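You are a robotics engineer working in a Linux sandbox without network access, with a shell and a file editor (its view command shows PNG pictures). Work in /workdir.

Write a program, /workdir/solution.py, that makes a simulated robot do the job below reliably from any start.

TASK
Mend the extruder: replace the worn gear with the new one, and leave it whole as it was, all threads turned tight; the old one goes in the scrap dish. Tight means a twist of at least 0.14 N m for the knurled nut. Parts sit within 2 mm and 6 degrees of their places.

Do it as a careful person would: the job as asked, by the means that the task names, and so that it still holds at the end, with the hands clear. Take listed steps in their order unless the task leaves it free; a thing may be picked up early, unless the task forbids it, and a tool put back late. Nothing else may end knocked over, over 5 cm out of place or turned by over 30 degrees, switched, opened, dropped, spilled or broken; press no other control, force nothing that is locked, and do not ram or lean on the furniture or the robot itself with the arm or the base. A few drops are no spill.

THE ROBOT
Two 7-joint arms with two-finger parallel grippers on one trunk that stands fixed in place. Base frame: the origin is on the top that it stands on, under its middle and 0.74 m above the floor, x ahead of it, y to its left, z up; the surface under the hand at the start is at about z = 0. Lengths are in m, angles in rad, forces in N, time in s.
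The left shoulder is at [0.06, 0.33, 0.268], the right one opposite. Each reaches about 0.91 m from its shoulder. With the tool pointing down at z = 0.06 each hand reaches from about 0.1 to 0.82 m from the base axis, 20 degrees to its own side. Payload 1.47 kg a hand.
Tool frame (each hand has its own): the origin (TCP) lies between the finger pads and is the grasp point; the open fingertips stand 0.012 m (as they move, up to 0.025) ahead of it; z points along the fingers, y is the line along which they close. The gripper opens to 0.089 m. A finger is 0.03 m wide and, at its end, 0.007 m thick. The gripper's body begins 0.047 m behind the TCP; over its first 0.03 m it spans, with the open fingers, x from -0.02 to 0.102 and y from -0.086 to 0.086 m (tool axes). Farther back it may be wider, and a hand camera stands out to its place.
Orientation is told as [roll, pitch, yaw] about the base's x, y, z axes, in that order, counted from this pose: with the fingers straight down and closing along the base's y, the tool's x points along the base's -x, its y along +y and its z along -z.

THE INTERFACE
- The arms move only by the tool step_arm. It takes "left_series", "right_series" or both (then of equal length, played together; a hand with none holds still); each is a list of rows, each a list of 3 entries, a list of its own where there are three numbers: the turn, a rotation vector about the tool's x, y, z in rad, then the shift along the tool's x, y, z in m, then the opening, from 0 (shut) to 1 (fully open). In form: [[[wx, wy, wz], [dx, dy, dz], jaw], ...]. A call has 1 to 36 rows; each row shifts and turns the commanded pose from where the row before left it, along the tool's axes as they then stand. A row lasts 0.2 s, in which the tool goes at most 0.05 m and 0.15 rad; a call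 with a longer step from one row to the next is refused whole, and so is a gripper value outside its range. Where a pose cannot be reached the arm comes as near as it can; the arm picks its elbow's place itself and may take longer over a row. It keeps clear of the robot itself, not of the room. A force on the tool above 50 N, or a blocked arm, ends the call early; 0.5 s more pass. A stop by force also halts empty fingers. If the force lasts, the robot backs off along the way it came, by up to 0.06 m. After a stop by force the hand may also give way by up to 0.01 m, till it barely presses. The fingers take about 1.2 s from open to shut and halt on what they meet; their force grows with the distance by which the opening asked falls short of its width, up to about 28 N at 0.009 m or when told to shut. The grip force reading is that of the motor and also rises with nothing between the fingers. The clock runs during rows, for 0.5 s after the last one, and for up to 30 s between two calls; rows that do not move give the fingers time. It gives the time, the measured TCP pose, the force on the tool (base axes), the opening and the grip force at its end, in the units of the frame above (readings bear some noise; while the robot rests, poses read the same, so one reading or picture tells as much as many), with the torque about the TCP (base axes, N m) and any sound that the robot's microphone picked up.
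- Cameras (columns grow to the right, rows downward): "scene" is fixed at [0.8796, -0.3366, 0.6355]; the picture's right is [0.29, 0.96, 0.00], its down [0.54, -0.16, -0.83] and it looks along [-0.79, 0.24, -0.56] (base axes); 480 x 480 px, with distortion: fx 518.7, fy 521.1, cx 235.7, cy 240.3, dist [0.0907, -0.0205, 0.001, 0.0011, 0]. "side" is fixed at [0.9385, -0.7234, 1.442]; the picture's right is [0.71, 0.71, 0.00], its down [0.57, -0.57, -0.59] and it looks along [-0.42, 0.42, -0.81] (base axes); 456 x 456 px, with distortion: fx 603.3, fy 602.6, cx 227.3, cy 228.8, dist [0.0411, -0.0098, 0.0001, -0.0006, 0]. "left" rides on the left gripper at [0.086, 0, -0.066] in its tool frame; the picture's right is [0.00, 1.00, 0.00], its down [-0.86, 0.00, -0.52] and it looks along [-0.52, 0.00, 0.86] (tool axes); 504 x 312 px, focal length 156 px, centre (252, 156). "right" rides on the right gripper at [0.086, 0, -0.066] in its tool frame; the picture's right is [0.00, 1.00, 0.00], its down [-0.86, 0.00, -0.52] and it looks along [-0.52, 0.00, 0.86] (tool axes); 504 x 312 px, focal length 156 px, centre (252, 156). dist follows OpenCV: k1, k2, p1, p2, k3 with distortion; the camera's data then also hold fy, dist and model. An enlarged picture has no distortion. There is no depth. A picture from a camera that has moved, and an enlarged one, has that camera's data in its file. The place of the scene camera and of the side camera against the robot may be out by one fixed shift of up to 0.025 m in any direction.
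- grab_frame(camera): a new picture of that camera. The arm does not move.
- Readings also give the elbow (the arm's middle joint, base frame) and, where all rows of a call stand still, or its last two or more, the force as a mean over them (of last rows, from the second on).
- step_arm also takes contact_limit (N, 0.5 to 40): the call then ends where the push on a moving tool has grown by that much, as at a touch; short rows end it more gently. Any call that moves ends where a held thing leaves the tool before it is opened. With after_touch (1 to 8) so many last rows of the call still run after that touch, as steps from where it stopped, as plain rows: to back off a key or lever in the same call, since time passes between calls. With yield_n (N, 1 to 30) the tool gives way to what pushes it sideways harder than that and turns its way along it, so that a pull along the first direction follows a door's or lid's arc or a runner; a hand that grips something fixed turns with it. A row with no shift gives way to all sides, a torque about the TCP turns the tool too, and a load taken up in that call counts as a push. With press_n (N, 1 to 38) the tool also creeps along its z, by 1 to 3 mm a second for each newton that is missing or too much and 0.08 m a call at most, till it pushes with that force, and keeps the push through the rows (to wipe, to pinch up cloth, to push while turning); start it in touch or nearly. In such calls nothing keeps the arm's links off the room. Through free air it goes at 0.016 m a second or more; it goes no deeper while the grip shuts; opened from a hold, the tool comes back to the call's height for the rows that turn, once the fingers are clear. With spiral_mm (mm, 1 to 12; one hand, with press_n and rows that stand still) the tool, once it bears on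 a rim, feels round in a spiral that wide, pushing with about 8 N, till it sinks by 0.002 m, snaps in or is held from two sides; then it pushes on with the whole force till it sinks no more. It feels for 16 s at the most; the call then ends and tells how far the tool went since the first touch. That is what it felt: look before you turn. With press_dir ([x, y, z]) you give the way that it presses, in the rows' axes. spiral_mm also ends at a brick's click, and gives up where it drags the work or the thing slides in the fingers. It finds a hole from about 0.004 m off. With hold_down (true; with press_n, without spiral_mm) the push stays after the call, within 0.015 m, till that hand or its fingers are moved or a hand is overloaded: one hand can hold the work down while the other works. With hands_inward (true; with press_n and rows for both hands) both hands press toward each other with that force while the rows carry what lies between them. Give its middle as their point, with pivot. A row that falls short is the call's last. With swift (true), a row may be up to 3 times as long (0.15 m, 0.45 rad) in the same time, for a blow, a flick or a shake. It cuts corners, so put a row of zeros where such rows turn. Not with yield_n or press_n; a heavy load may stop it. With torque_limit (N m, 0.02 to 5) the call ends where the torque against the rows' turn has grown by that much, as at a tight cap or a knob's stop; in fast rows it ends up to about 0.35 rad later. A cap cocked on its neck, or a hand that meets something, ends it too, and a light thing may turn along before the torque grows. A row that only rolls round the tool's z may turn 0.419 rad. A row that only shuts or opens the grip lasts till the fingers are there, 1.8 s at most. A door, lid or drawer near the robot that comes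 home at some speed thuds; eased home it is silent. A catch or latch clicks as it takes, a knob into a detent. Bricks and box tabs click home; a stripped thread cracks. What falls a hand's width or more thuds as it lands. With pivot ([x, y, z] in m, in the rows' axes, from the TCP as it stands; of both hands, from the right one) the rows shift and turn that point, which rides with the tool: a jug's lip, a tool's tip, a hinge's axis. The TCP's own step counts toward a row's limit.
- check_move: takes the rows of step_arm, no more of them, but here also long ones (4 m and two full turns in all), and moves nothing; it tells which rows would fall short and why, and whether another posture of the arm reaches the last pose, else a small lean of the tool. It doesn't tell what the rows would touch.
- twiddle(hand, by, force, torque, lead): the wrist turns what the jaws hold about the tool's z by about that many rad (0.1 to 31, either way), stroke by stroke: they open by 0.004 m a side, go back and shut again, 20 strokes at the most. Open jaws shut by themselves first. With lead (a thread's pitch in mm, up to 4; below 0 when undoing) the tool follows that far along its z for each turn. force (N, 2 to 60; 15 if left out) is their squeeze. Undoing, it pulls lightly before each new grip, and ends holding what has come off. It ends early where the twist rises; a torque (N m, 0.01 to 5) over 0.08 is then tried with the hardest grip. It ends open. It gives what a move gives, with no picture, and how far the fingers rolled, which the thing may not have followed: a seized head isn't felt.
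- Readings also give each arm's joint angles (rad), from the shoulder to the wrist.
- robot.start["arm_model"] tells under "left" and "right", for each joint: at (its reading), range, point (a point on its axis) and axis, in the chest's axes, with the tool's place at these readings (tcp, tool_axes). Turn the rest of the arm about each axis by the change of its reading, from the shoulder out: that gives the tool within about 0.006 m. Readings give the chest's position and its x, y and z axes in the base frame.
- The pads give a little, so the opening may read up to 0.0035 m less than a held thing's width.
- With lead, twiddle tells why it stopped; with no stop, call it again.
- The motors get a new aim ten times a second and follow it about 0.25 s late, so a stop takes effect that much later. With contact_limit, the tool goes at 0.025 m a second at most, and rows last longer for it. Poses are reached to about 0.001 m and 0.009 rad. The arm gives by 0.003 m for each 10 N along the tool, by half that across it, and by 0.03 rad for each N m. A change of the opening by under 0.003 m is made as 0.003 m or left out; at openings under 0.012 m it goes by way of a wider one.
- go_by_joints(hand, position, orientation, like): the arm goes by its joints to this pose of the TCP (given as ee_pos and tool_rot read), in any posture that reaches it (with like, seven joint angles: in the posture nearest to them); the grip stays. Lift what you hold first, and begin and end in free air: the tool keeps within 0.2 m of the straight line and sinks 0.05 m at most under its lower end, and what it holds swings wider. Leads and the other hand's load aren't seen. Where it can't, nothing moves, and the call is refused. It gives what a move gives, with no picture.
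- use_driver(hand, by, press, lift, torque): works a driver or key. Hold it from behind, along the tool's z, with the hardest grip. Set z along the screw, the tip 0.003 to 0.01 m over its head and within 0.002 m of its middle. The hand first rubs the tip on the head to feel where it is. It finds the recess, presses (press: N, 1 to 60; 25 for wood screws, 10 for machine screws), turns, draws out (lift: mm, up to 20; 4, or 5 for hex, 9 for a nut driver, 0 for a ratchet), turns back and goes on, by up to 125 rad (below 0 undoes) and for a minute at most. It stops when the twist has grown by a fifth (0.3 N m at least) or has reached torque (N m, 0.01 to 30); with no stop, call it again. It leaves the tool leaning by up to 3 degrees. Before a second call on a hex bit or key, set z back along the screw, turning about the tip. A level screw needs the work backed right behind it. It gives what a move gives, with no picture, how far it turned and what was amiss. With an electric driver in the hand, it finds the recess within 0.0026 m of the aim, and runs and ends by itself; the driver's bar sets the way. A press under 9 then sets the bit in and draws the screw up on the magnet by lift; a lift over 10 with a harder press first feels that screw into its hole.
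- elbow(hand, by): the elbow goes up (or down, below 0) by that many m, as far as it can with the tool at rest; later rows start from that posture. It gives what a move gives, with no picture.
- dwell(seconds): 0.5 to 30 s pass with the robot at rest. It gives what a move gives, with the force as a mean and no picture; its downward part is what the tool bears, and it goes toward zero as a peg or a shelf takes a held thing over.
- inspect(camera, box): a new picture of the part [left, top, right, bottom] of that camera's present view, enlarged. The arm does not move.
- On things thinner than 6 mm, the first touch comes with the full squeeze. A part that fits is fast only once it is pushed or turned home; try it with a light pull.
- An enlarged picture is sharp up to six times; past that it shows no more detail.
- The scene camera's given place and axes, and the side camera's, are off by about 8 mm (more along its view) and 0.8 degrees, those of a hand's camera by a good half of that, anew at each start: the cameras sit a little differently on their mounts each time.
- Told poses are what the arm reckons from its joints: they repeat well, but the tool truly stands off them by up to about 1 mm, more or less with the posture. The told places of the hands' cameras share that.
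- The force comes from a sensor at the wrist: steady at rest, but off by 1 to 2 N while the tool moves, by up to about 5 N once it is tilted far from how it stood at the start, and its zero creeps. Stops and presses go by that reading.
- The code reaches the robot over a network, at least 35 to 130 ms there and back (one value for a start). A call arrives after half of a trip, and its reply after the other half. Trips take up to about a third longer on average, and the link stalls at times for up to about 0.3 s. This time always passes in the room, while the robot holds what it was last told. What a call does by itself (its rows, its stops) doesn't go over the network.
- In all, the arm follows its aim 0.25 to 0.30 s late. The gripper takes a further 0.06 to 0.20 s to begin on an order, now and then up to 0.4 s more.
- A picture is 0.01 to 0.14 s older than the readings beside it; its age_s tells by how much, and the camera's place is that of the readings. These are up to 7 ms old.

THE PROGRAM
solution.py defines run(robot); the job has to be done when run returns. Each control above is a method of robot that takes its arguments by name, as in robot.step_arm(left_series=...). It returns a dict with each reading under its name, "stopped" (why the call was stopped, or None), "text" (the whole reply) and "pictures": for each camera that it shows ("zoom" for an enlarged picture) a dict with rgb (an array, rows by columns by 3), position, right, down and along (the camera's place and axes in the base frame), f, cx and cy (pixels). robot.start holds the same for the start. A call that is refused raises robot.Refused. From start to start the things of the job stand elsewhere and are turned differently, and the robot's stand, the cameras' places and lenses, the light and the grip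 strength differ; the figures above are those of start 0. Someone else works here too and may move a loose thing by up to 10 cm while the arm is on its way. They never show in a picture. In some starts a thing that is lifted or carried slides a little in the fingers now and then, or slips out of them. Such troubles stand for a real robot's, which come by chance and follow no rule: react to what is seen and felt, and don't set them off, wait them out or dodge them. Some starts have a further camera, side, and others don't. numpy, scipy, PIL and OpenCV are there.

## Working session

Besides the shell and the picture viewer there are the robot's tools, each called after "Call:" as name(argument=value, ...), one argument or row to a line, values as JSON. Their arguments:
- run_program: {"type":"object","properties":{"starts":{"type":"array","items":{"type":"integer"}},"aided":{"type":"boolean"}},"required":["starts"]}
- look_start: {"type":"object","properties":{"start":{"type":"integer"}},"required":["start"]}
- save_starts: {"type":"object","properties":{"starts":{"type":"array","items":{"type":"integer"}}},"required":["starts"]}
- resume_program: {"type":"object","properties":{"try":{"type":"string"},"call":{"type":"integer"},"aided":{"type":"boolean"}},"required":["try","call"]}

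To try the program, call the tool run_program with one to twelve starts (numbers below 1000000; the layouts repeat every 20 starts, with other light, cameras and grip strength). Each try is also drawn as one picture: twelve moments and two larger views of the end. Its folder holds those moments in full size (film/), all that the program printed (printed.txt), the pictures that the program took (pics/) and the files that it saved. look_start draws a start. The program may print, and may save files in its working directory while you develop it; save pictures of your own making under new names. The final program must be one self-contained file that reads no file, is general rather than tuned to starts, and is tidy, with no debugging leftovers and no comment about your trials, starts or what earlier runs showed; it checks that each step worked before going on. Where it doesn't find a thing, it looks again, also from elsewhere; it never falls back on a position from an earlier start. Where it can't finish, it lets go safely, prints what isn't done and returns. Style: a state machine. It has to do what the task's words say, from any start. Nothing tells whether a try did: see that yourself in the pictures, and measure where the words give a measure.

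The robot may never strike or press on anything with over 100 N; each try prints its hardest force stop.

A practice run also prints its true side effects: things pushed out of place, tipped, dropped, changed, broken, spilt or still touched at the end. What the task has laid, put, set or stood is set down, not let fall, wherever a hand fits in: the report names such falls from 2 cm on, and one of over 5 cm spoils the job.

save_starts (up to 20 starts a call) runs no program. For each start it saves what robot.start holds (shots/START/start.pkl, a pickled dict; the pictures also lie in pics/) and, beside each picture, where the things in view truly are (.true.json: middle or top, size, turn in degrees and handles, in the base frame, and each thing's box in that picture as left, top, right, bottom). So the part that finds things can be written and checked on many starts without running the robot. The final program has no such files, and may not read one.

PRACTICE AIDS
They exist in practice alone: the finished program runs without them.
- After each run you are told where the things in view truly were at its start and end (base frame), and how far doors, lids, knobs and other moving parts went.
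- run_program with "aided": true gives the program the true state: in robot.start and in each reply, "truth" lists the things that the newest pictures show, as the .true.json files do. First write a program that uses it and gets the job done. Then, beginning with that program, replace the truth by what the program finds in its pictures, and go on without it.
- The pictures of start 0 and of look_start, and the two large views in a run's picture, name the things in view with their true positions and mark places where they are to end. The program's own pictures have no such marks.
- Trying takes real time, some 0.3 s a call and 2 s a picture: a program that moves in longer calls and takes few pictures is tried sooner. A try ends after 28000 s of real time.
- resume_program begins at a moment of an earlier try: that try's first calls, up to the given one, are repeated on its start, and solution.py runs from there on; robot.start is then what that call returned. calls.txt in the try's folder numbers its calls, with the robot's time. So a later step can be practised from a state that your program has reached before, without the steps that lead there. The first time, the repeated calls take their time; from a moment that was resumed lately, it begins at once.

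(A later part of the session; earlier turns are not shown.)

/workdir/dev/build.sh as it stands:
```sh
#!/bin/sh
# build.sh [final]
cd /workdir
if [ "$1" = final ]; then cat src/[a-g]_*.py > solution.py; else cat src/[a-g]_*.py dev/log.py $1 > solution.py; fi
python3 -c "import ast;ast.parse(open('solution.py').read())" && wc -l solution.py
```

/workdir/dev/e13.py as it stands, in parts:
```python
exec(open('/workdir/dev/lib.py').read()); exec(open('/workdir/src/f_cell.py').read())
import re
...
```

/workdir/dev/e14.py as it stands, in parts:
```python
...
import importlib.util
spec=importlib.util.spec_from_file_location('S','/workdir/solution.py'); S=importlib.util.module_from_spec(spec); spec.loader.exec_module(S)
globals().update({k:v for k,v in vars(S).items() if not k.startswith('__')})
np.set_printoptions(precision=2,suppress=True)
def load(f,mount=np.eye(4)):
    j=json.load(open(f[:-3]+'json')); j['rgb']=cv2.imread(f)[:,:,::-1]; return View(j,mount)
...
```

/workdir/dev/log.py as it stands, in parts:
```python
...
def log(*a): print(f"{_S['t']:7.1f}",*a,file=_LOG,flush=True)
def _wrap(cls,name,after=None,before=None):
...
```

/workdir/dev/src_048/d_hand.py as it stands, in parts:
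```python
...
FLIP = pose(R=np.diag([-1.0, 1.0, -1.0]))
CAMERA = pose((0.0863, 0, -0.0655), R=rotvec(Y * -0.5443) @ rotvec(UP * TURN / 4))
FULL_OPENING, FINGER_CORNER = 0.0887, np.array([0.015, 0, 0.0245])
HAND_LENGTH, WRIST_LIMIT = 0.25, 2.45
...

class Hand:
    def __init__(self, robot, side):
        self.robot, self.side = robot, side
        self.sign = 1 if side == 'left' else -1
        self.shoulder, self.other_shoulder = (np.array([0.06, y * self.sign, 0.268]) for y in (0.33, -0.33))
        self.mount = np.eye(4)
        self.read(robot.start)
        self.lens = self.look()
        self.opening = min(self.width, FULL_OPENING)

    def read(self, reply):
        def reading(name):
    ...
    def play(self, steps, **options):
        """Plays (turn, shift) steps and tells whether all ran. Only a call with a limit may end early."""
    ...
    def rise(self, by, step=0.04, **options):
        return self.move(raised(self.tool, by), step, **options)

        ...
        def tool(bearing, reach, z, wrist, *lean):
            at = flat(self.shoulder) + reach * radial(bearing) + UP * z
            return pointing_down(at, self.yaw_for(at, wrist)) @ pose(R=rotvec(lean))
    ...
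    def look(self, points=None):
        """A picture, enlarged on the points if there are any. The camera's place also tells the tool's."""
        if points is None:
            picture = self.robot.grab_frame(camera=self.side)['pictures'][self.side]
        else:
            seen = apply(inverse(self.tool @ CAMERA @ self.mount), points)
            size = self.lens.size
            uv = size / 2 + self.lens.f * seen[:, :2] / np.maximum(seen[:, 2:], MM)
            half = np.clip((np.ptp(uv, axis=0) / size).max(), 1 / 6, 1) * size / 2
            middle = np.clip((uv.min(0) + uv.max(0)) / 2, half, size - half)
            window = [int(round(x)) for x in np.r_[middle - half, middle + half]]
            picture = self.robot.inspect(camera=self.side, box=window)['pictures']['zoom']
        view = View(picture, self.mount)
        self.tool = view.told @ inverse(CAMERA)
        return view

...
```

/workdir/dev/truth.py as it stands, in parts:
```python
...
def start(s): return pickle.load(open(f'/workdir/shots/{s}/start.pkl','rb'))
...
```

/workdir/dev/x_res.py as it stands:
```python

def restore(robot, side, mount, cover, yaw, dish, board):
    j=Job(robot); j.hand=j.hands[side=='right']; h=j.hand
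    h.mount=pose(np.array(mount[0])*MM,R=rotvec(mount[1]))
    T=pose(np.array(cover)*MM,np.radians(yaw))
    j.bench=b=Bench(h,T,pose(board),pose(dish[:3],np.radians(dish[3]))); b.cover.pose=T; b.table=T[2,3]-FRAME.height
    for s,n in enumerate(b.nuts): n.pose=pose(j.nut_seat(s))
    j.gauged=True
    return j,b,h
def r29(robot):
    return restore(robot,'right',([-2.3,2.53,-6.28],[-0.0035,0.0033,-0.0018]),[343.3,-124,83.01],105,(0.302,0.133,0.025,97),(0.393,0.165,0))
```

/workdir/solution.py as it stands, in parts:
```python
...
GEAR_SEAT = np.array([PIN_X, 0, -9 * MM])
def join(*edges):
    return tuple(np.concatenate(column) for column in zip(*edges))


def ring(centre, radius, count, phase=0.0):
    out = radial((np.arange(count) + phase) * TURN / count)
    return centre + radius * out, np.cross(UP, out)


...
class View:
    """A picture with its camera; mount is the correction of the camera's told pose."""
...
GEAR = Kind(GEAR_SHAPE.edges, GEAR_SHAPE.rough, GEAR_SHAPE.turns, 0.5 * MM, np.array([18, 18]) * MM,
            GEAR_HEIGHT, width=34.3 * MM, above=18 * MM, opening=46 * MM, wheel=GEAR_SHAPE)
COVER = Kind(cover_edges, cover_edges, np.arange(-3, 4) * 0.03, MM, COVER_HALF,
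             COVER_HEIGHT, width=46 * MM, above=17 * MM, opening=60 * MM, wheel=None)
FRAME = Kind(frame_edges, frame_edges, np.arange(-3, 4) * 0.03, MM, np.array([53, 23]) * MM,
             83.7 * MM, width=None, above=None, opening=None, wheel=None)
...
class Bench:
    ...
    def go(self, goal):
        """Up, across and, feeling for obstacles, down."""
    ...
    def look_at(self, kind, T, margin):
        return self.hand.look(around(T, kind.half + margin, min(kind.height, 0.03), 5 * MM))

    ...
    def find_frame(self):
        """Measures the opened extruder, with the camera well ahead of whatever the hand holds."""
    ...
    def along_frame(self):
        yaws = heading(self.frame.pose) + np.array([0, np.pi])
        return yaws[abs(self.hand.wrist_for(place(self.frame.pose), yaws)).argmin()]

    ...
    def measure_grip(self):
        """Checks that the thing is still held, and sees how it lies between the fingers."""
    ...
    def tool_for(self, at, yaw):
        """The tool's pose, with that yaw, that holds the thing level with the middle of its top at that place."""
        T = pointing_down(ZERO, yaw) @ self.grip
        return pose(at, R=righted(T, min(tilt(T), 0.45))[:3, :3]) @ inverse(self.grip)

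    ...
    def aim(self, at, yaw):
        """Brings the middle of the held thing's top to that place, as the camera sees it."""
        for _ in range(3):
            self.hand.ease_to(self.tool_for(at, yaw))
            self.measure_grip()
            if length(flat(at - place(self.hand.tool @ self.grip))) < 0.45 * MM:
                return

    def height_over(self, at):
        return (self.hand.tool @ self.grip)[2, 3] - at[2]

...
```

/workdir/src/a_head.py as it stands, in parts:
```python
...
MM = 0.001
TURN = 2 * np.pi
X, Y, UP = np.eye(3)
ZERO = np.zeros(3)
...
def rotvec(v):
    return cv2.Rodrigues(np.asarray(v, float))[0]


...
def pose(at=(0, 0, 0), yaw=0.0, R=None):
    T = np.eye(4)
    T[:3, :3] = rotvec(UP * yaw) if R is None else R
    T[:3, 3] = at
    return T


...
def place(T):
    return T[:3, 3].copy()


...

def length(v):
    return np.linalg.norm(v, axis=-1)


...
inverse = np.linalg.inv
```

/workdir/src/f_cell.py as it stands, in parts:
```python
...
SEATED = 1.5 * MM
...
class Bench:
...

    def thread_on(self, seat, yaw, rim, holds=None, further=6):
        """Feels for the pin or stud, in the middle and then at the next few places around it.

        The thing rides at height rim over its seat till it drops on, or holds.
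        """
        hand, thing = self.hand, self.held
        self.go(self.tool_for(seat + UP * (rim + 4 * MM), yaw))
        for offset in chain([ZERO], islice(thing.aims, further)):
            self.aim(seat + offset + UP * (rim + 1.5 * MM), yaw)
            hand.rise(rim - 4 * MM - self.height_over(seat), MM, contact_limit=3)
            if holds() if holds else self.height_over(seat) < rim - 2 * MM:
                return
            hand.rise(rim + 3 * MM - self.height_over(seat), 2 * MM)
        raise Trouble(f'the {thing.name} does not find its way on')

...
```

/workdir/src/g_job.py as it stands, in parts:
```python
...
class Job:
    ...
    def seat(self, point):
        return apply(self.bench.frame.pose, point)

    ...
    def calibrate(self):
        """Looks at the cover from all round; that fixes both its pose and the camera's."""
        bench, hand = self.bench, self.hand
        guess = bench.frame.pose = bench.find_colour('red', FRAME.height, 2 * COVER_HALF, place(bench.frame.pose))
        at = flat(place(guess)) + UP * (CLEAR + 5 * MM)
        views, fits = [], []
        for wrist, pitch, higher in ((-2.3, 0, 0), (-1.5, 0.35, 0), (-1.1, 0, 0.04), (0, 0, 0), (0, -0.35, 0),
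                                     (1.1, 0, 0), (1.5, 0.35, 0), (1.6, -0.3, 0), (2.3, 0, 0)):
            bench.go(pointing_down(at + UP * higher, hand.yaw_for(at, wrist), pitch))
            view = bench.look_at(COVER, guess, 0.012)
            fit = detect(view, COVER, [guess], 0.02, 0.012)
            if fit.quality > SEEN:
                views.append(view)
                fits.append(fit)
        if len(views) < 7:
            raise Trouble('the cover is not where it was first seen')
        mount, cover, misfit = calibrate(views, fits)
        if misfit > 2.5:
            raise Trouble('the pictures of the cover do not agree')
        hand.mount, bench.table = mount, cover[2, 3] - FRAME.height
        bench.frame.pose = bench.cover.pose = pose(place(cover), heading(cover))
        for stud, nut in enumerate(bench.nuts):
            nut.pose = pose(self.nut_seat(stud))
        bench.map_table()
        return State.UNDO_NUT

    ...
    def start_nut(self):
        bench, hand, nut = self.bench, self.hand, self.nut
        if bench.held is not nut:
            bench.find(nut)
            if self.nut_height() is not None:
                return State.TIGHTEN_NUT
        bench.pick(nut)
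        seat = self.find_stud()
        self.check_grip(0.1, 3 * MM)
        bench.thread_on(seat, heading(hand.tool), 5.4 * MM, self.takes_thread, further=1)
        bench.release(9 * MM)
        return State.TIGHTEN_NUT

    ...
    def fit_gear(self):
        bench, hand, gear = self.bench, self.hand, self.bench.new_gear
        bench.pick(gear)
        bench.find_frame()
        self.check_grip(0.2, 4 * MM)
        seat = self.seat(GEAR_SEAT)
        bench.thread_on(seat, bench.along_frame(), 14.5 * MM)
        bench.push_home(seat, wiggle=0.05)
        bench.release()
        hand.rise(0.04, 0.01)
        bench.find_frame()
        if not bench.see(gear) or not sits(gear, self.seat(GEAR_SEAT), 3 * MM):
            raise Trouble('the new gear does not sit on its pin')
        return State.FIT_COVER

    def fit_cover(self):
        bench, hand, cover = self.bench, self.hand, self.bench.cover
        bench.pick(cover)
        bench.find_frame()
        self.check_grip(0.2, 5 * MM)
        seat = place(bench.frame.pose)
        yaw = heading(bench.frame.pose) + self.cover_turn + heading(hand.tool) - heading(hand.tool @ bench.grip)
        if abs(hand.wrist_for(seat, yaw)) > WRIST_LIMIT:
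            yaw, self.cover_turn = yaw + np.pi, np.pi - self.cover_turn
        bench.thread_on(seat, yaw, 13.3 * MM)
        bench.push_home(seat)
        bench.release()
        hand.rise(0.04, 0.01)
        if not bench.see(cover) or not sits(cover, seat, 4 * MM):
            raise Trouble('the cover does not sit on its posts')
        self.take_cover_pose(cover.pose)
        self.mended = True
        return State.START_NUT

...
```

```bash
cd /workdir && ls shots | tr '\n' ' '; cat > dev/e21.py <<'E'
import glob,pickle,numpy as np,sys
from scipy.spatial.transform import Rotation
np.set_printoptions(precision=4,suppress=True,linewidth=200)
F=np.diag([-1.,1,-1])
for f in sorted(glob.glob('shots/*/start.pkl'),key=lambda f:int(f.split('/')[1]))[int(sys.argv[1]):]:
    s=pickle.load(open(f,'rb')); out=[]
    for side in('left','right'):
        p=s['pictures'][side]; R=Rotation.from_euler('xyz',s[side+'_tool_rot']).as_matrix()@F
        C=np.stack([p['right'],p['down'],p['along']],1)
        nom=(Rotation.from_rotvec([0,-.5443,0])*Rotation.from_rotvec([0,0,np.pi/2])).as_matrix()
        out+=[np.round(R.T@(np.array(p['position'])-s[side+'_ee_pos'])*1000,1),np.round(Rotation.from_matrix(R.T@C@nom.T).as_rotvec()*1000,1),p['f']]
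    print(f.split('/')[1],*out)
E
python3 dev/e21.py 0 | head -24
```

```text
0 1 10 11 12 13 14 15 16 17 18 19 2 3 4 5 6 7 8 9 0 [ 87.3  -0.1 -65.5] [-1.2 -0.4  1. ] 155.6 [ 86.    0.1 -65.6] [-1.3 -0.6  2.6] 155.6
1 [ 86.   -0.5 -65.5] [-1.1 -0.1  1.5] 155.6 [ 86.2   0.7 -65.9] [-0.9  0.2  0.7] 155.6
2 [ 86.5  -0.5 -65.2] [ 1.2 -1.3  1. ] 155.6 [ 86.3   0.4 -66.2] [ 1.5 -0.7  1.3] 155.6
3 [ 86.   -0.3 -65.3] [ 0.7 -2.  -2. ] 155.6 [ 86.8   0.6 -66. ] [-0.3  0.  -1.2] 155.6
4 [ 85.9   0.3 -65.8] [ 1.   2.3 -1.3] 155.6 [ 87.3   0.1 -66.2] [ 1.4  1.9 -1.1] 155.6
5 [ 87.1   0.5 -65.4] [-2.   0.2  0.7] 155.6 [ 86.1  -0.3 -66.1] [-1.3  0.2  0.3] 155.6
6 [ 87.   -0.1 -65.1] [ 0.2  1.5 -0.6] 155.6 [ 86.    0.  -66.1] [-0.   1.4  1.1] 155.6
7 [ 86.2   1.  -65.5] [ 0.8  0.4 -0.5] 155.6 [ 86.8  -0.3 -66. ] [-0.3  1.7 -1.9] 155.6
8 [ 86.9  -0.3 -65.6] [-0.3  0.3 -0.1] 155.6 [ 85.8  -0.3 -65.7] [-0.7  1.4  0.1] 155.6
9 [ 86.8   0.4 -65.7] [-1.  -1.5  1.4] 155.6 [ 86.4  -0.6 -65.9] [-0.6 -0.3  2.3] 155.6
10 [ 87.3   0.1 -65.6] [ 1.   1.  -1.7] 155.6 [ 85.9   0.2 -66.2] [ 0.1 -0.2 -0.9] 155.6
11 [ 85.5   0.1 -65.2] [-0.6  1.3 -0.8] 155.6 [ 87.   0. -66.] [-0.4  1.9 -0.8] 155.6
12 [ 85.4  -0.4 -65.2] [-0.6  0.2  1.4] 155.6 [ 86.7   0.4 -65.8] [-0.7  1.4  1.3] 155.6
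13 [ 87.2  -0.1 -65.2] [ 1.   0.2 -0.5] 155.6 [ 85.    0.1 -64.2] [-0.7  0.1  0.5] 155.6
14 [ 87.2  -0.4 -65.5] [ 0.8  0.4 -0.2] 155.6 [ 86.    0.  -65.9] [ 0.5  0.2 -0.3] 155.6
15 [ 85.9   0.3 -65.6] [ 1.1  1.  -0.4] 155.6 [ 87.   -0.4 -65.6] [ 1.1 -1.1 -2.5] 155.6
16 [ 86.8  -0.5 -65.8] [ 0.8 -0.8 -1.4] 155.6 [ 86.    0.2 -66.1] [ 0.   0.2 -1.1] 155.6
17 [ 87.1  -0.7 -65.7] [-1.  -0.4  0.9] 155.6 [ 86.    0.2 -66. ] [-1.1 -0.9 -0.4] 155.6
18 [ 85.8  -0.4 -65.2] [-1.5  0.   2.3] 155.6 [ 86.7   0.8 -66.1] [-0.5  0.7  2.8] 155.6
19 [ 85.8  -0.4 -65.3] [-1.  -0.3 -0.8] 155.6 [ 86.7   0.2 -66. ] [-0.4  0.2 -1. ] 155.6
```

Call:
save_starts(
  starts=[86,88,70],
)

```text
shots/86: start.pkl, pics/000_scene.true.json, pics/000_right.true.json, pics/000_left.true.json, pics/000_side.true.json
shots/88: start.pkl, pics/000_scene.true.json, pics/000_right.true.json, pics/000_left.true.json, pics/000_side.true.json
shots/70: start.pkl, pics/000_scene.true.json, pics/000_right.true.json, pics/000_left.true.json, pics/000_side.true.json
```

```bash
cd /workdir && cat > dev/sub.py <<'E'
def sub(p,*pairs):
    p='/workdir/src/'+p; s=open(p).read()
    for a,b in pairs:
        assert s.count(a)==1,(p,a,s.count(a))
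        s=s.replace(a,b)
    open(p,'w').write(s)
E
python3 - <<'E'
import sys; sys.path.insert(0,'dev')
from sub import sub
sub('a_head.py',('''def length(v):''','''def mean_pose(poses):
    poses = np.array(poses)
    return pose(poses[:, :3, 3].mean(0), R=Rotation.from_matrix(poses[:, :3, :3]).mean().as_matrix())


def length(v):'''))
sub('d_hand.py',
 ("CAMERA = pose((0.0863, 0, -0.0655), R=rotvec(Y * -0.5443) @ rotvec(UP * TURN / 4))\n",""),
 ("class Hand:\n",'class Hand:\n    """An arm; camera is the told pose of its camera on the tool, and mount the correction of that."""\n\n'),
 ("""        self.mount = np.eye(4)
        self.read(robot.start)
        self.lens = self.look()
""","""        self.read(robot.start)
        self.lens = View(robot.grab_frame(camera=side)['pictures'][side])
        self.camera, self.mount = inverse(self.tool) @ self.lens.told, np.eye(4)
"""),
 ("self.tool @ CAMERA @ self.mount","self.tool @ self.camera @ self.mount"),
 ("view.told @ inverse(CAMERA)","view.told @ inverse(self.camera)"))
sub('g_job.py',
 ("        views, fits = [], []\n","        views, fits, cameras = [], [], []\n"),
 ("""            view = bench.look_at(COVER, guess, 0.012)
""","""            tool = hand.tool
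            view = bench.look_at(COVER, guess, 0.012)
            cameras.append(inverse(tool) @ view.told)
"""),
 ("        hand.mount, bench.table = mount, cover[2, 3] - FRAME.height\n","        hand.camera, hand.mount, bench.table = mean_pose(cameras), mount, cover[2, 3] - FRAME.height\n"))
E
sed -i "s/^def load(/CAMERA = pose((0.0863, 0, -0.0655), R=rotvec(Y * -0.5443) @ rotvec(UP * TURN \/ 4))\ndef load(/; s#'/workdir/solution.py'#'/workdir/dev/final_v1.py'#" dev/e14.py
cat >> dev/log.py <<'E'
_wrap(globals(),'mean_pose',lambda r,P: log('   camera',np.round(place(r)*1000,2),np.round(np.std([place(T) for T in P],0)*1000,2)))
NOMINAL=pose((0.0863, 0, -0.0655), R=rotvec(Y * -0.5443) @ rotvec(UP * TURN / 4))
E
cat > dev/x_cap.py <<'E'

def run(robot):
    j,b,h=restore(robot,'right',([-2.05,-2.23,-14.21],[0.0047,0.0088,-0.0013]),[264.36,-49.0,83.87],-176.8,(0.168,0.084,0.025,33),(0.246,0.15,0))
    h.camera=pose(np.array([85.1,0.25,-63.75])*MM,R=NOMINAL[:3,:3]); h.opening=0
    b.held=b.new_gear; b.grip=pose(UP*GEAR.above)@FLIP; b.measure_grip()
    rng=np.random.default_rng(0)
    for limit in (3,6,'spiral'):
        b.find_frame(); seat=j.seat(GEAR_SEAT); yaw=b.along_frame(); rim=14.5*MM
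        print(limit,np.round(seat*1000,2))
        b.go(b.tool_for(seat+UP*(rim+4*MM),yaw))
        offs=[*ring(0,1.5*MM,4,.5)[0],*ring(0,2.2*MM,3)[0]] if limit=='spiral' else [ZERO,*ring(0,.5*MM,6)[0],ZERO,*ring(0,.9*MM,6,.5)[0],*ring(0,1.3*MM,4)[0]]
        res=[]
        for o in offs:
            b.aim(seat+o+UP*(rim+1.5*MM),yaw); at=place(h.tool@b.grip)-seat
            if limit=='spiral':
                h.rise(rim-4*MM-b.height_over(seat),MM,contact_limit=3); t=_S['t']
                h.play([(ZERO,ZERO)]*3,press_n=8,spiral_mm=3); print('  ',round(_S['t']-t,1),h.stopped,h.force)
            else: h.rise(rim-4*MM-b.height_over(seat),MM,contact_limit=limit)
            res.append(f"({at[0]*1000:.1f},{at[1]*1000:.1f}):{b.height_over(seat)*1000:.1f}")
            h.rise(rim+3*MM-b.height_over(seat),2*MM)
        print(' '.join(res))
    b.find_frame(); print(np.round(j.seat(GEAR_SEAT)*1000,2))
E
dev/build.sh dev/x_cap.py; awk '$2>=473 && $2<=478' runs/053_start86/calls.txt
```

```text
1727 solution.py
319 474.2 s step_arm
320 476.2 s step_arm
321 476.2 s inspect
322 476.4 s inspect
323 477.4 s step_arm
```

Call:
resume_program(
  try="053_start86",
  call=320,
)

```text
start 86: the program crashed; ended at 476 s after 0 calls; force stops 0; side effects: new gear is still touched; picture: runs/055_start86/film.png
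truly, at the start (base frame, m): extruder middle [0.267, -0.045, 0.045], turned -179.0 degrees; new gear middle [0.353, 0.145, 0.01], turned 147.0 degrees; extruder cover middle [0.263, -0.045, 0.08], turned -179.0 degrees; knurled nut middle [0.3, -0.045, 0.09], turned -179.0 degrees; knurled nut middle [0.226, -0.046, 0.09], turned -179.0 degrees; worn gear middle [0.257, -0.046, 0.067], turned -179.0 degrees; scrap dish top [0.168, 0.084, 0.009], turned 33.0 degrees; parts board middle [0.246, 0.15, 0.009], turned 93.0 degrees; scrap dish middle [0.168, 0.083, 0.016], turned -147.0 degrees
truly, at the end (base frame, m): extruder middle [0.269, -0.048, 0.045], turned -177.0 degrees; new gear middle [0.202, -0.051, 0.117], turned -29.0 degrees; extruder cover middle [0.33, -0.199, 0.004], turned -148.0 degrees; knurled nut middle [0.366, -0.119, 0.007], turned -45.0 degrees; knurled nut middle [0.335, 0.055, 0.007], turned -33.0 degrees; worn gear middle [0.169, 0.082, 0.018], turned -102.0 degrees; scrap dish top [0.168, 0.085, 0.009], turned 33.0 degrees; scrap dish middle [0.169, 0.084, 0.016], turned -147.0 degrees; parts board middle [0.246, 0.15, 0.009], turned 93.0 degrees; orange t-shirt middle [0.235, 0.566, 0.026], its own corners (two of the hem, then the upper outer ends) [[0.324, 0.519, 0.002], [0.207, 0.637, 0.002], [0.188, 0.615, 0.016], [0.258, 0.492, 0.001]], the middle of its top edge [0.127, 0.63, 0.008], 20% lying open
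Traceback (most recent call last):
  File "solution.py", line 1708, in run
    j,b,h=restore(robot,'right',([-2.05,-2.23,-14.21],[0.0047,0.0088,-0.0013]),[264.36,-49.0,83.87],-176.8,(0.168,0.084,0.025,33),(0.246,0.15,0))
          ^^^^^^^
NameError: name 'restore' is not defined
```

```bash
cd /workdir && cat dev/x_res.py dev/x_cap.py > /tmp/h.py && dev/build.sh /tmp/h.py
```

```text
1738 solution.py
```

Call:
resume_program(
  try="053_start86",
  call=320,
)

```text
start 86: the program ran to its end; ended at 756 s after 275 calls; force stops 0; side effects: new gear is still touched; picture: runs/056_start86/film.png
truly, at the start (base frame, m): extruder middle [0.267, -0.045, 0.045], turned -179.0 degrees; new gear middle [0.353, 0.145, 0.01], turned 147.0 degrees; extruder cover middle [0.263, -0.045, 0.08], turned -179.0 degrees; knurled nut middle [0.3, -0.045, 0.09], turned -179.0 degrees; knurled nut middle [0.226, -0.046, 0.09], turned -179.0 degrees; worn gear middle [0.257, -0.046, 0.067], turned -179.0 degrees; scrap dish top [0.168, 0.084, 0.009], turned 33.0 degrees; parts board middle [0.246, 0.15, 0.009], turned 93.0 degrees; scrap dish middle [0.168, 0.083, 0.016], turned -147.0 degrees
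truly, at the end (base frame, m): extruder middle [0.269, -0.052, 0.045], turned -175.0 degrees; new gear middle [0.202, -0.054, 0.117], turned -29.0 degrees; extruder cover middle [0.33, -0.199, 0.004], turned -148.0 degrees; knurled nut middle [0.366, -0.119, 0.007], turned -45.0 degrees; knurled nut middle [0.335, 0.055, 0.007], turned -33.0 degrees; worn gear middle [0.169, 0.082, 0.018], turned -102.0 degrees; scrap dish top [0.168, 0.085, 0.009], turned 33.0 degrees; scrap dish middle [0.169, 0.084, 0.016], turned -147.0 degrees; parts board middle [0.246, 0.15, 0.009], turned 93.0 degrees; orange t-shirt middle [0.235, 0.566, 0.026], its own corners (two of the hem, then the upper outer ends) [[0.324, 0.519, 0.002], [0.207, 0.637, 0.002], [0.188, 0.615, 0.016], [0.258, 0.492, 0.001]], the middle of its top edge [0.127, 0.63, 0.008], 20% lying open
3 [258.49 -49.56  74.87]
(0.2,0.0):10.2 (0.2,0.4):14.4 (0.5,0.5):14.6 (-0.8,0.9):15.3 (-0.6,0.0):15.1 (-0.7,-0.3):9.5 (0.1,-0.3):10.2 (0.3,0.0):10.2 (0.8,0.7):14.4 (0.5,0.7):15.1 (-0.2,0.0):10.0 (-1.1,-1.1):15.2 (-0.3,-0.7):11.4 (1.0,-0.8):14.8 (1.2,0.2):15.1 (-0.3,1.4):15.2 (-0.9,-0.8):15.0 (-0.3,-0.9):11.1
6 [258.25 -50.02  74.87]
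(0.0,-0.2):10.0 (0.6,-0.2):10.8 (0.1,0.8):10.2 (-0.7,0.3):14.1 (-0.4,-0.0):10.3 (-0.1,-0.7):11.0 (0.1,-0.4):11.0 (-0.1,0.4):14.4 (0.1,0.8):10.7 (0.1,0.7):14.7 (-1.1,0.2):11.3 (-0.9,-0.8):10.8 (-0.2,-1.1):11.1 (0.5,-0.4):14.4 (1.5,0.0):15.3 (-0.1,0.9):15.3 (-1.7,-0.1):15.3 (0.2,-1.1):11.4
spiral [257.75 -50.31  74.87]
   3.3 stopped in row 3 (right hand): it sank and bears again, or is held from two sides; the commanded pose is now the measured one [-0.4 -0.4  1.2]
   5.9 stopped in row 3 (right hand): it sank and bears again, or is held from two sides; the commanded pose is now the measured one [-0.3  0.1  1.1]
   8.6 stopped in row 3 (right hand): it sank and bears again, or is held from two sides; the commanded pose is now the measured one [ 0.2 -0.5  1.2]
   8.1 stopped in row 3 (right hand): it sank and bears again, or is held from two sides; the commanded pose is now the measured one [ 0.9 -2.6  1.2]
   6.2 stopped in row 3 (right hand): it sank and bears again, or is held from two sides; the commanded pose is now the measured one [-0.7 -0.3  1.3]
   3.8 stopped in row 3 (right hand): it sank and bears again, or is held from two sides; the commanded pose is now the measured one [-0.9  0.2  1.3]
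   5.6 stopped in row 3 (right hand): it sank and bears again, or is held from two sides; the commanded pose is now the measured one [-0.3  0.8  0.8]
(0.9,1.4):0.2 (-2.0,1.1):0.4 (-0.6,-1.7):0.4 (1.1,-1.0):0.3 (2.1,0.1):6.0 (-0.9,1.8):6.3 (-0.6,-2.2):0.4
[258.69 -54.13  74.87]
```

```bash
cd /workdir && python3 - <<'E'
import sys; sys.path.insert(0,'dev')
from sub import sub
sub('f_cell.py',
 ('''    def thread_on(self, seat, yaw, rim, holds=None, further=6):
        """Feels for the pin or stud, in the middle and then at the next few places around it.
''','''    def thread_on(self, seat, yaw, rim, further=0, spiral=False, holds=None):
        """Feels for the pin or stud: in the middle, then in a spiral or at so many further places around it.
'''),
 ("""            if holds() if holds else""","""            if spiral and self.height_over(seat) > rim - 2 * MM:
                hand.play([(ZERO, ZERO)] * 3, press_n=8, spiral_mm=3)
            if holds() if holds else"""),
 ("""contact_limit=limit)
            if self.height_over(seat) < SEATED:""","""contact_limit=limit)
            self.measure_grip()
            if self.height_over(seat) < SEATED:"""))
sub('g_job.py',
 ("5.4 * MM, self.takes_thread, further=1)","5.4 * MM, further=1, holds=self.takes_thread)"),
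 ("bench.along_frame(), 14.5 * MM)","bench.along_frame(), 14.5 * MM, spiral=True)"),
 ("yaw, 13.3 * MM)","yaw, 13.3 * MM, further=6)"))
E
cat > dev/tr <<'E'
#!/bin/sh
# tr run before [nth]  : log lines before each trouble
grep -B$2 TROUBLE /workdir/runs/$1/log.txt | sed 's/  */ /g; s/q3 [-0-9.]* //; s/stopped in row/r/; s/(.* hand)://; s/Tz [-0-9.]* //' | cut -c1-140
E
chmod +x dev/tr; dev/tr 053_start81 5; grep -A9 TROUBLE runs/053_start81/log.txt | sed 's/  */ /g; s/q3 [-0-9.]* //; s/stopped in row/r/; s/(.* hand)://; s/Tz [-0-9.]* //' | cut -c1-140
```

```text
 266.1 grip nut v41 True q0.92 [ 0.39 0.25 -15.68] yaw 99.1 tilt [0.6 0.7] | at [239.96 -83.07 126.39]
 266.1 STATE park_nut 1 min elbow x -0.04
 266.1 spot nut [ 0.365 -0.135 -0.0006]
 270.2 . l [ 365.6 -134.7 144.9] y2.22 wr0.21 ex0.18 F [-0.4 -0.3 -0.1] w 0.0218 
 273.2 . l [ 366.1 -135. 78.2] y2.22 wr0.25 ex0.20 F [-0.3 -0.3 -0.1] w 0.0 r 8  the held thing left the tool 
 273.2 TROUBLE park_nut Trouble('the hand met something on its way down')
--
 320.5 grip cover v52 True q0.96 [ 0.27 0.2 -17.16] yaw 0.1 tilt [0.1 0.2] | at [ 217.94 -112.41 103.99]
 320.5 spot cover [ 0.275 -0.25 -0.0006]
 321.4 . l [ 218.1 -111.8 144.8] y0.92 wr-0.90 ex0.12 F [ 0.1 -0.1 -0.2] w 0.046 
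 324.1 . l [ 275.1 -250. 144.4] y2.22 wr0.47 ex0.18 F [-0.1 0.1 -0.6] w 0.046 
 326.1 . l [ 275.2 -250. 106.4] y2.22 wr0.48 ex0.18 F [-0.1 -0.3 -0.1] w 0.0308 r 5  the held thing left the tool 
 326.1 TROUBLE park_cover Trouble('the hand met something on its way down')
 273.2 TROUBLE park_nut Trouble('the hand met something on its way down')
 273.2 STATE recover 1 min elbow x -0.04
 274.6 . l [ 366.3 -135. 78. ] y2.22 wr0.25 ex0.20 F [-0.1 0. 0.1] w 0.0339 
 275.8 . l [ 366.3 -135. 78. ] y2.22 wr0.25 ex0.20 F [-0.3 -0.2 0. ] w 0.0421 
 279.1 . l [ 366.1 -134.9 145.8] y2.22 wr0.21 ex0.18 F [-0.2 0. 0.2] w 0.0421 
 279.1 STATE park_nut 1 min elbow x -0.04
 279.9 . l [ 364.6 -134.7 144.8] y2.21 wr0.21 ex0.18 F [-0.1 -0.4 -0.4] w 0.0421 
 279.9 detect NUT v42 q0.21 [ 374.6 -146.37 60.5 ] yaw -124.8 tilt [-3.3 0.4]
 279.9 accept nut v42 False q0.21 [ 374.6 -146.37 60.5 ] yaw -124.8 tilt [-3.3 0.4]
 279.9 HUNT nut [ 0.3653 -0.1348 0.0575]
--
 326.1 TROUBLE park_cover Trouble('the hand met something on its way down')
 326.1 STATE recover 0 min elbow x -0.04
 327.6 . l [ 275.1 -250.1 106.6] y2.22 wr0.48 ex0.18 F [-0.1 -0.3 0.2] w 0.0605 
 328.6 . l [ 275.1 -250.1 106.6] y2.22 wr0.48 ex0.18 F [ 0. -0.5 0.3] w 0.0683 
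 330.8 . l [ 275.1 -250. 145.2] y2.22 wr0.46 ex0.18 F [-0.2 0. -0.1] w 0.0683 
 330.8 STATE park_cover 0 min elbow x -0.04
 331.5 . l [ 275.3 -250.1 145. ] y2.22 wr0.46 ex0.18 F [-0.4 -0.1 -0.3] w 0.0683 
 331.5 detect COVER v53 q0.38 [ 283.87 -255.03 84.53] yaw 127.0 tilt [12.4 2.9]
 331.5 accept cover v53 False q0.38 [ 283.87 -255.03 84.53] yaw 127.0 tilt [12.4 2.9]
 331.5 HUNT cover [ 0.2748 -0.2499 0.0892]
```

```bash
cd /workdir && f(){ sed 's/  */ /g; s/q3 [-0-9.]* ex[-0-9.]* //; s/stopped in row/r/; s/(.* hand)://; s/Tz [-0-9.]* //' | cut -c1-125; }; R=runs/053_start88; a=$(grep -n TROUBLE $R/log.txt | head -1 | cut -d: -f1); b=$(grep -n "STATE scrap" $R/log.txt | head -1 | cut -d: -f1); sed -n "$((a-3)),${b}p" $R/log.txt | grep "accept\|TROUB\|FORCE\|HUNT\|grip" | f
```

```text
 303.6 TROUBLE park_cover Trouble the held thing left the tool; the commanded pose is now the measured one')
 307.9 accept cover v49 False q0.20 [ 345.81 -164.69 123.82] yaw 59.6 tilt [4.6 0.7]
 307.9 HUNT cover [ 0.3514 -0.1771 0.1282]
 310.4 accept cover v51 True q0.64 [ 356.89 -176.01 53.31] yaw 61.9 tilt [-4.1 3. ]
 318.0 accept cover v52 False q0.72 [ 359.31 -174.9 52.86] yaw 61.7 tilt [-0. 0.3]
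 318.0 HUNT cover [ 0.3569 -0.176 0.0533]
 320.5 accept cover v54 False q0.53 [ 368.79 -196.87 17.68] yaw 62.1 tilt [-2.1 4.1]
 320.5 accept cover v55 False q0.57 [ 366.94 -197.76 6.09] yaw 62.0 tilt [-2.8 3.4]
 320.5 accept cover v56 True q0.68 [ 356.81 -176.16 53.52] yaw 62.0 tilt [-4.1 3.3]
 334.6 accept cover v57 False q0.55 [ 358.54 -177.14 53.71] yaw 61.7 tilt [ 0.5 -0. ]
 334.6 TROUBLE park_cover Trouble('the cover does not stand between the fingers')
 340.3 accept cover v58 True q0.74 [ 359.1 -175.42 53.41] yaw 61.7 tilt [-0. 0.3]
 346.5 accept cover v59 True q0.60 [ 358.51 -177.04 54.53] yaw 61.7 tilt [-0.1 -0.6]
 350.6 . l [ 357.2 -175.8 71.5] y1.07 wr-1.09 F [-2.9 4.2 1.4] w 0.046 r 2  FORCE 
 351.7 . l [ 357.5 -176.2 71.5] y1.07 wr-1.09 F [ 0.3 2.1 -0.2] w 0.046 r 3  FORCE 
 351.7 TROUBLE park_cover Trouble('the cover does not come free')
 357.4 accept cover v60 False q0.70 [ 358.46 -175.59 52.93] yaw 61.7 tilt [-0.5 -1.2]
 357.4 HUNT cover [ 0.3585 -0.177 0.0545]
 359.9 accept cover v62 False q0.57 [ 367.71 -197.18 12.24] yaw 62.0 tilt [-2.6 3.3]
 359.9 accept cover v63 False q0.55 [ 374.94 -183.76 12.42] yaw 61.6 tilt [-3.4 1.6]
 359.9 accept cover v64 True q0.67 [ 356.9 -175.65 54.25] yaw 61.9 tilt [-4.3 3. ]
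 374.3 accept cover v65 False q0.55 [ 359.1 -175.46 54.59] yaw 61.8 tilt [ 1.1 -0.4]
 374.3 TROUBLE park_cover Trouble('the cover does not stand between the fingers')
 380.1 accept cover v66 False q0.74 [ 359.17 -174.85 53.03] yaw 61.7 tilt [0.2 0.1]
 380.1 HUNT cover [ 0.3569 -0.1757 0.0542]
 382.5 accept cover v68 False q0.51 [ 374.37 -184.17 10.66] yaw 60.6 tilt [-6.5 -3.7]
 382.5 accept cover v69 False q0.59 [ 367.43 -196.3 6.85] yaw 61.7 tilt [-3.4 2.1]
 382.5 accept cover v70 True q0.68 [ 356.8 -175.45 53.81] yaw 61.9 tilt [-4.2 3. ]
 397.0 accept cover v71 False q0.59 [ 359.07 -175.23 54.39] yaw 61.8 tilt [ 0.9 -0.3]
 397.0 TROUBLE park_cover Trouble('the cover does not stand between the fingers')
 402.8 accept cover v72 False q0.72 [ 359.65 -174.31 52.7 ] yaw 61.7 tilt [0.3 0.1]
 402.8 HUNT cover [ 0.3568 -0.1754 0.0538]
 405.3 accept cover v74 False q0.54 [ 369.02 -196.36 20.13] yaw 62.2 tilt [-1.9 4.2]
 405.3 accept cover v75 False q0.51 [ 369.53 -190.77 -1.51] yaw 62.1 tilt [-2.8 4.2]
 405.3 accept cover v76 True q0.66 [ 356.74 -176.56 55.04] yaw 61.7 tilt [-5.1 2.8]
 419.8 accept cover v77 False q0.56 [ 358.42 -176.96 54.41] yaw 61.8 tilt [-0.2 0.2]
 419.8 TROUBLE park_cover Trouble('the cover does not stand between the fingers')
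 425.5 accept cover v78 False q0.72 [ 358.9 -174.34 52.41] yaw 61.8 tilt [ 0.4 -0. ]
 425.5 HUNT cover [ 0.3567 -0.1766 0.055 ]
 428.0 accept cover v80 False q0.57 [ 366.9 -197.22 6.42] yaw 61.8 tilt [-3.1 2.8]
 428.0 accept cover v81 False q0.56 [ 374.5 -183.87 9.59] yaw 60.6 tilt [-6.3 -3.1]
 428.0 accept cover v82 True q0.67 [ 355.73 -174.97 51.59] yaw 61.7 tilt [ 1. -0.3]
 442.6 accept cover v83 False q0.56 [ 357.51 -178.63 54.47] yaw 61.8 tilt [ 0.5 -0.4]
 442.6 TROUBLE park_cover Trouble('the cover does not stand between the fingers')
 448.6 accept cover v84 False q0.71 [ 359.43 -174.5 53.2 ] yaw 61.7 tilt [0.1 0.3]
 448.6 HUNT cover [ 0.3557 -0.175 0.0516]
 451.2 accept cover v86 False q0.52 [ 374.85 -183.76 11.72] yaw 61.5 tilt [-3.8 1. ]
 451.2 accept cover v87 False q0.59 [ 346.41 -170.76 -4.68] yaw 61.3 tilt [ 0.7 -3. ]
 451.2 accept cover v88 False q0.56 [ 374.92 -196.59 75.48] yaw 61.7 tilt [-1.4 0.3]
 451.2 accept cover v89 False q0.57 [ 339.26 -183.44 -5.98] yaw 61.6 tilt [ 1.6 -1.4]
 451.2 accept cover v90 False q0.55 [ 335.04 -207. -3.88] yaw 151.8 tilt [-4.5 5.4]
 460.4 accept cover v92 True q0.92 [ 243.92 -127.92 5.24] yaw 89.0 tilt [ 2. -0.7]
 463.7 accept cover v93 True q0.94 [ 243.98 -128.12 5.56] yaw 89.1 tilt [ 0.4 -0.4]
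 471.8 accept cover v94 True q0.88 [ 244.79 -128.89 6.51] yaw 89.0 tilt [ 0.2 -0.2]
 476.5 grip cover v95 True q0.88 [ 0.22 -0.27 -17.3 ] yaw -0.1 tilt [-0.3 0.1] | at [ 245.33 -128.16 26.72]
 483.3 grip cover v96 True q0.93 [ 0.19 -0.23 -17.31] yaw -0.1 tilt [-0.2 0.2] | at [205.34 5.37 41.18]
 486.6 . l [205.1 4.1 24. ] y1.03 wr-1.00 F [-0.5 -0.5 0.6] w 0.046 r 14  FORCE 
 489.2 accept cover v97 True q0.95 [205.61 5.23 5.95] yaw 59.0 tilt [-0. -0.4]
```

```bash
cd /workdir; wc -l src/*.py; cat src/a_head.py src/b_shapes.py
```

```text
   92 src/a_head.py
  127 src/b_shapes.py
  153 src/c_vision.py
  178 src/d_hand.py
  167 src/e_find.py
  521 src/f_cell.py
  398 src/g_job.py
 1636 total
"""Mend the extruder: nuts and cover off, worn gear to the scrap dish, new gear in, cover on, nuts tight.

One hand does the work. Its camera is first calibrated on the cover. Parts are found by fitting
models of their edges to enlarged pictures, on the table as well as between the fingers.
Lengths are in metres; a pose is a 4 x 4 matrix; a part's origin is the middle of its top face.
"""
from collections import Counter, namedtuple
from contextlib import suppress
from enum import Enum
from itertools import chain, cycle, islice, product

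import cv2
import numpy as np
from scipy import ndimage
from scipy.spatial import KDTree
from scipy.spatial.transform import Rotation

MM = 0.001
TURN = 2 * np.pi
X, Y, UP = np.eye(3)
ZERO = np.zeros(3)


# ---------------------------------------------------------------- poses

def rotvec(v):
    return cv2.Rodrigues(np.asarray(v, float))[0]


def turn_of(R):
    return Rotation.from_matrix(R[:3, :3]).as_rotvec()


def pose(at=(0, 0, 0), yaw=0.0, R=None):
    T = np.eye(4)
    T[:3, :3] = rotvec(UP * yaw) if R is None else R
    T[:3, 3] = at
    return T


def apply(T, points):
    return np.asarray(points) @ T[:3, :3].T + T[:3, 3]


def place(T):
    return T[:3, 3].copy()


def heading(T):
    return np.arctan2(-T[0, 1], T[1, 1])


def tilt(T):
    return np.arccos(np.clip(T[2, 2], -1, 1))


def righted(T, by):
    """The pose turned by that angle toward the upright."""
    return pose(place(T), R=rotvec(unit(np.cross(T[:3, 2], UP)) * by) @ T[:3, :3])


def mean_pose(poses):
    poses = np.array(poses)
    return pose(poses[:, :3, 3].mean(0), R=Rotation.from_matrix(poses[:, :3, :3]).mean().as_matrix())


def length(v):
    return np.linalg.norm(v, axis=-1)


def unit(v):
    return v / (length(v)[..., None] + 1e-12)


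def flat(v):
    return np.asarray(v) * (1, 1, 0)


def radial(angle):
    return np.stack([np.cos(angle), np.sin(angle), np.zeros_like(angle)], -1)


def wrap(angle, period=TURN):
    return (angle + period / 2) % period - period / 2


def outside(value, least, most=np.inf):
    """How far the value lies outside that range."""
    return abs(value - np.clip(value, least, most))


inverse = np.linalg.inv


# ---------------------------------------------------------------- the parts' edges
# An edge model takes the camera's place in the part's frame and gives points with their tangents.

STUD_X, STUD_TOP, STUD_RADIUS = 37 * MM, 5 * MM, 2.5 * MM
PIN_X, PIN_TOP = 6 * MM, -11.7 * MM
COVER_HALF = np.array([46, 23]) * MM
COVER_HEIGHT = 8 * MM
NUT_HEIGHT, GEAR_HEIGHT = 13 * MM, 17 * MM
GEAR_SEAT = np.array([PIN_X, 0, -9 * MM])


def join(*edges):
    return tuple(np.concatenate(column) for column in zip(*edges))


def ring(centre, radius, count, phase=0.0):
    out = radial((np.arange(count) + phase) * TURN / count)
    return centre + radius * out, np.cross(UP, out)


def line(a, b, step):
    a, b = np.asarray(a, float), np.asarray(b, float)
    count = max(2, round(length(b - a) / step))
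    return a + np.outer((np.arange(count) + 0.5) / count, b - a), np.tile(unit(b - a), (count, 1))


def box(half, z, step, corner=1.5 * MM):
    hx, hy = half
    sides = [((hx, corner - hy, z), (hx, hy - corner, z)), ((hx - corner, hy, z), (corner - hx, hy, z))]
    return join(*(line(np.multiply(a, s), np.multiply(b, s), step)
                  for a, b in sides for s in ((1, 1, 1), (-1, -1, 1))))


def teeth(count, root, tip, stations):
    """Both flanks of every tooth; root and tip are (radius, half width)."""
    out = radial(np.arange(count) * TURN / count)
    side = np.cross(UP, out)
    return join(*((out * (root[0] + s * (tip[0] - root[0])) + sign * side * (root[1] + s * (tip[1] - root[1])),
                   unit(out * (tip[0] - root[0]) + sign * side * (tip[1] - root[1])))
                  for s in stations for sign in (1, -1)))


def rod(a, b, radius, eye, step):
    """The two outlines of a cylinder as seen from the eye."""
    a, b = np.asarray(a, float), np.asarray(b, float)
    side = radius * unit(np.cross(b - a, eye - (a + b) / 2))
    return join(line(a + side, b + side, step), line(a - side, b - side, step))


def facing(edges, eye, least=0.5):
    """The points of a round outline on the side toward the eye."""
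    keep = unit(flat(edges[0])) @ unit(eye) > least * length(flat(unit(eye))) + 0.1
    return edges[0][keep], edges[1][keep]


def lowered(edges, depth):
    return edges[0] - depth * UP, edges[1]


def cover_edges(eye):
    points, along = top = box(COVER_HALF, 0, 2 * MM)
    near = ((eye - points) * np.cross(along, UP)).sum(1) > 0.01
    windows = [ring(X * x, 9 * MM, 24) for x in (-13 * MM, 13 * MM)]
    return join(top, lowered((points[near], along[near]), COVER_HEIGHT), *windows)


class Wheel:
    """A toothed disc with a hub under it; root and tip are a tooth's (radius, half width)."""

    def __init__(self, count, root, tip, thickness, hub, height, bore):
        self.thickness, self.hub, self.height, self.bore = thickness, hub, height, bore
        self.radius = (root[0] + tip[0]) / 2
        self.rim = self.flanks = teeth(count, root, tip, (0.35, 0.65))
        if tip[1]:
            lands = [ring(0, root[0] + 0.16 * MM, count, 0.5), ring(0, tip[0] - 0.25 * MM, count)]
            self.rim, self.flanks = join(self.flanks, *lands), (np.zeros((0, 3)),) * 2
        self.ridges = join(ring(0, root[0], count, 0.5), ring(0, tip[0], count))
        self.turns = np.arange(5) * TURN / count / 5
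        self.hull = np.concatenate([ring(0, tip[0], 24)[0], ring(-UP * thickness, tip[0], 24)[0],
                                    ring(-UP * height, hub, 24)[0]])

    def rough(self, eye):
        circle = ring(0, self.radius, 44)
        return self.seen_from(eye, circle, circle, 20)

    def edges(self, eye):
        return self.seen_from(eye, self.rim, self.flanks, 40)

    def seen_from(self, eye, rim, far_rim, count):
        rise, down = unit(eye + UP * self.thickness / 2)[2], -UP * self.thickness
        bore, collar = ring(0, self.bore, count), ring(-UP * self.height, self.hub, count)
        if rise > 0.45:
            return join(rim, lowered(facing(far_rim, eye), self.thickness), bore)
        if rise < -0.45:
            return join(lowered(rim, self.thickness), facing(far_rim, eye), lowered(bore, self.height), collar)
        near = facing(rim, eye, 0)
        parts = [near, lowered(near, self.thickness), rod(ZERO, down, self.radius, eye, 1.5 * MM),
                 *(line(p, p + down, 3 * MM) for p in facing(self.ridges, eye, 0.3)[0])]
        if rise < 0.2:
            parts += [facing(collar, eye, 0), rod(down, -UP * self.height, self.hub, eye, MM)]
        if abs(rise) > 0.2:
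            parts += [lowered(bore, self.height * (rise < 0)),
                      lowered(facing(rim, eye * (-1, -1, 1), 0), self.thickness * (rise < 0))]
        return join(*parts)


NUT_SHAPE = Wheel(24, (10.37 * MM, 1.3 * MM), (11.07 * MM, 0), 10 * MM, 6.6 * MM, NUT_HEIGHT, 2.75 * MM)
GEAR_SHAPE = Wheel(34, (15.77 * MM, 1.25 * MM), (18.2 * MM, 0.25 * MM), 8 * MM, 6 * MM, GEAR_HEIGHT, 2.6 * MM)


def stud_edges(eye, at=ZERO, foot=0.5 * MM):
    """A stud that stands at that point of the cover's top, from the height foot upward."""
    return join(rod(at + foot * UP, at + (STUD_TOP - 0.8 * MM) * UP, STUD_RADIUS, eye, 0.5 * MM),
                ring(at + STUD_TOP * UP, 1.7 * MM, 12))


def frame_edges(eye):
    """The opened extruder. Its origin is where the middle of the cover's top belongs."""
    tubes = [rod((a * MM, 8.5 * MM, -23 * MM), (b * MM, 8.5 * MM, -23 * MM), 2 * MM, eye, 2 * MM)
             for a, b in ((-52, -7), (19, 52))]
    studs = [stud_edges(eye, X * x, -7 * MM) for x in (-STUD_X, STUD_X)]
    return join(*studs, *tubes,
                ring(np.array([6, 13.5, -19.7]) * MM, 5.5 * MM, 24),
                ring(np.array([PIN_X, 0, PIN_TOP]), 1.7 * MM, 16),
                box((45 * MM, 22.5 * MM), -26.5 * MM, 4 * MM))
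```

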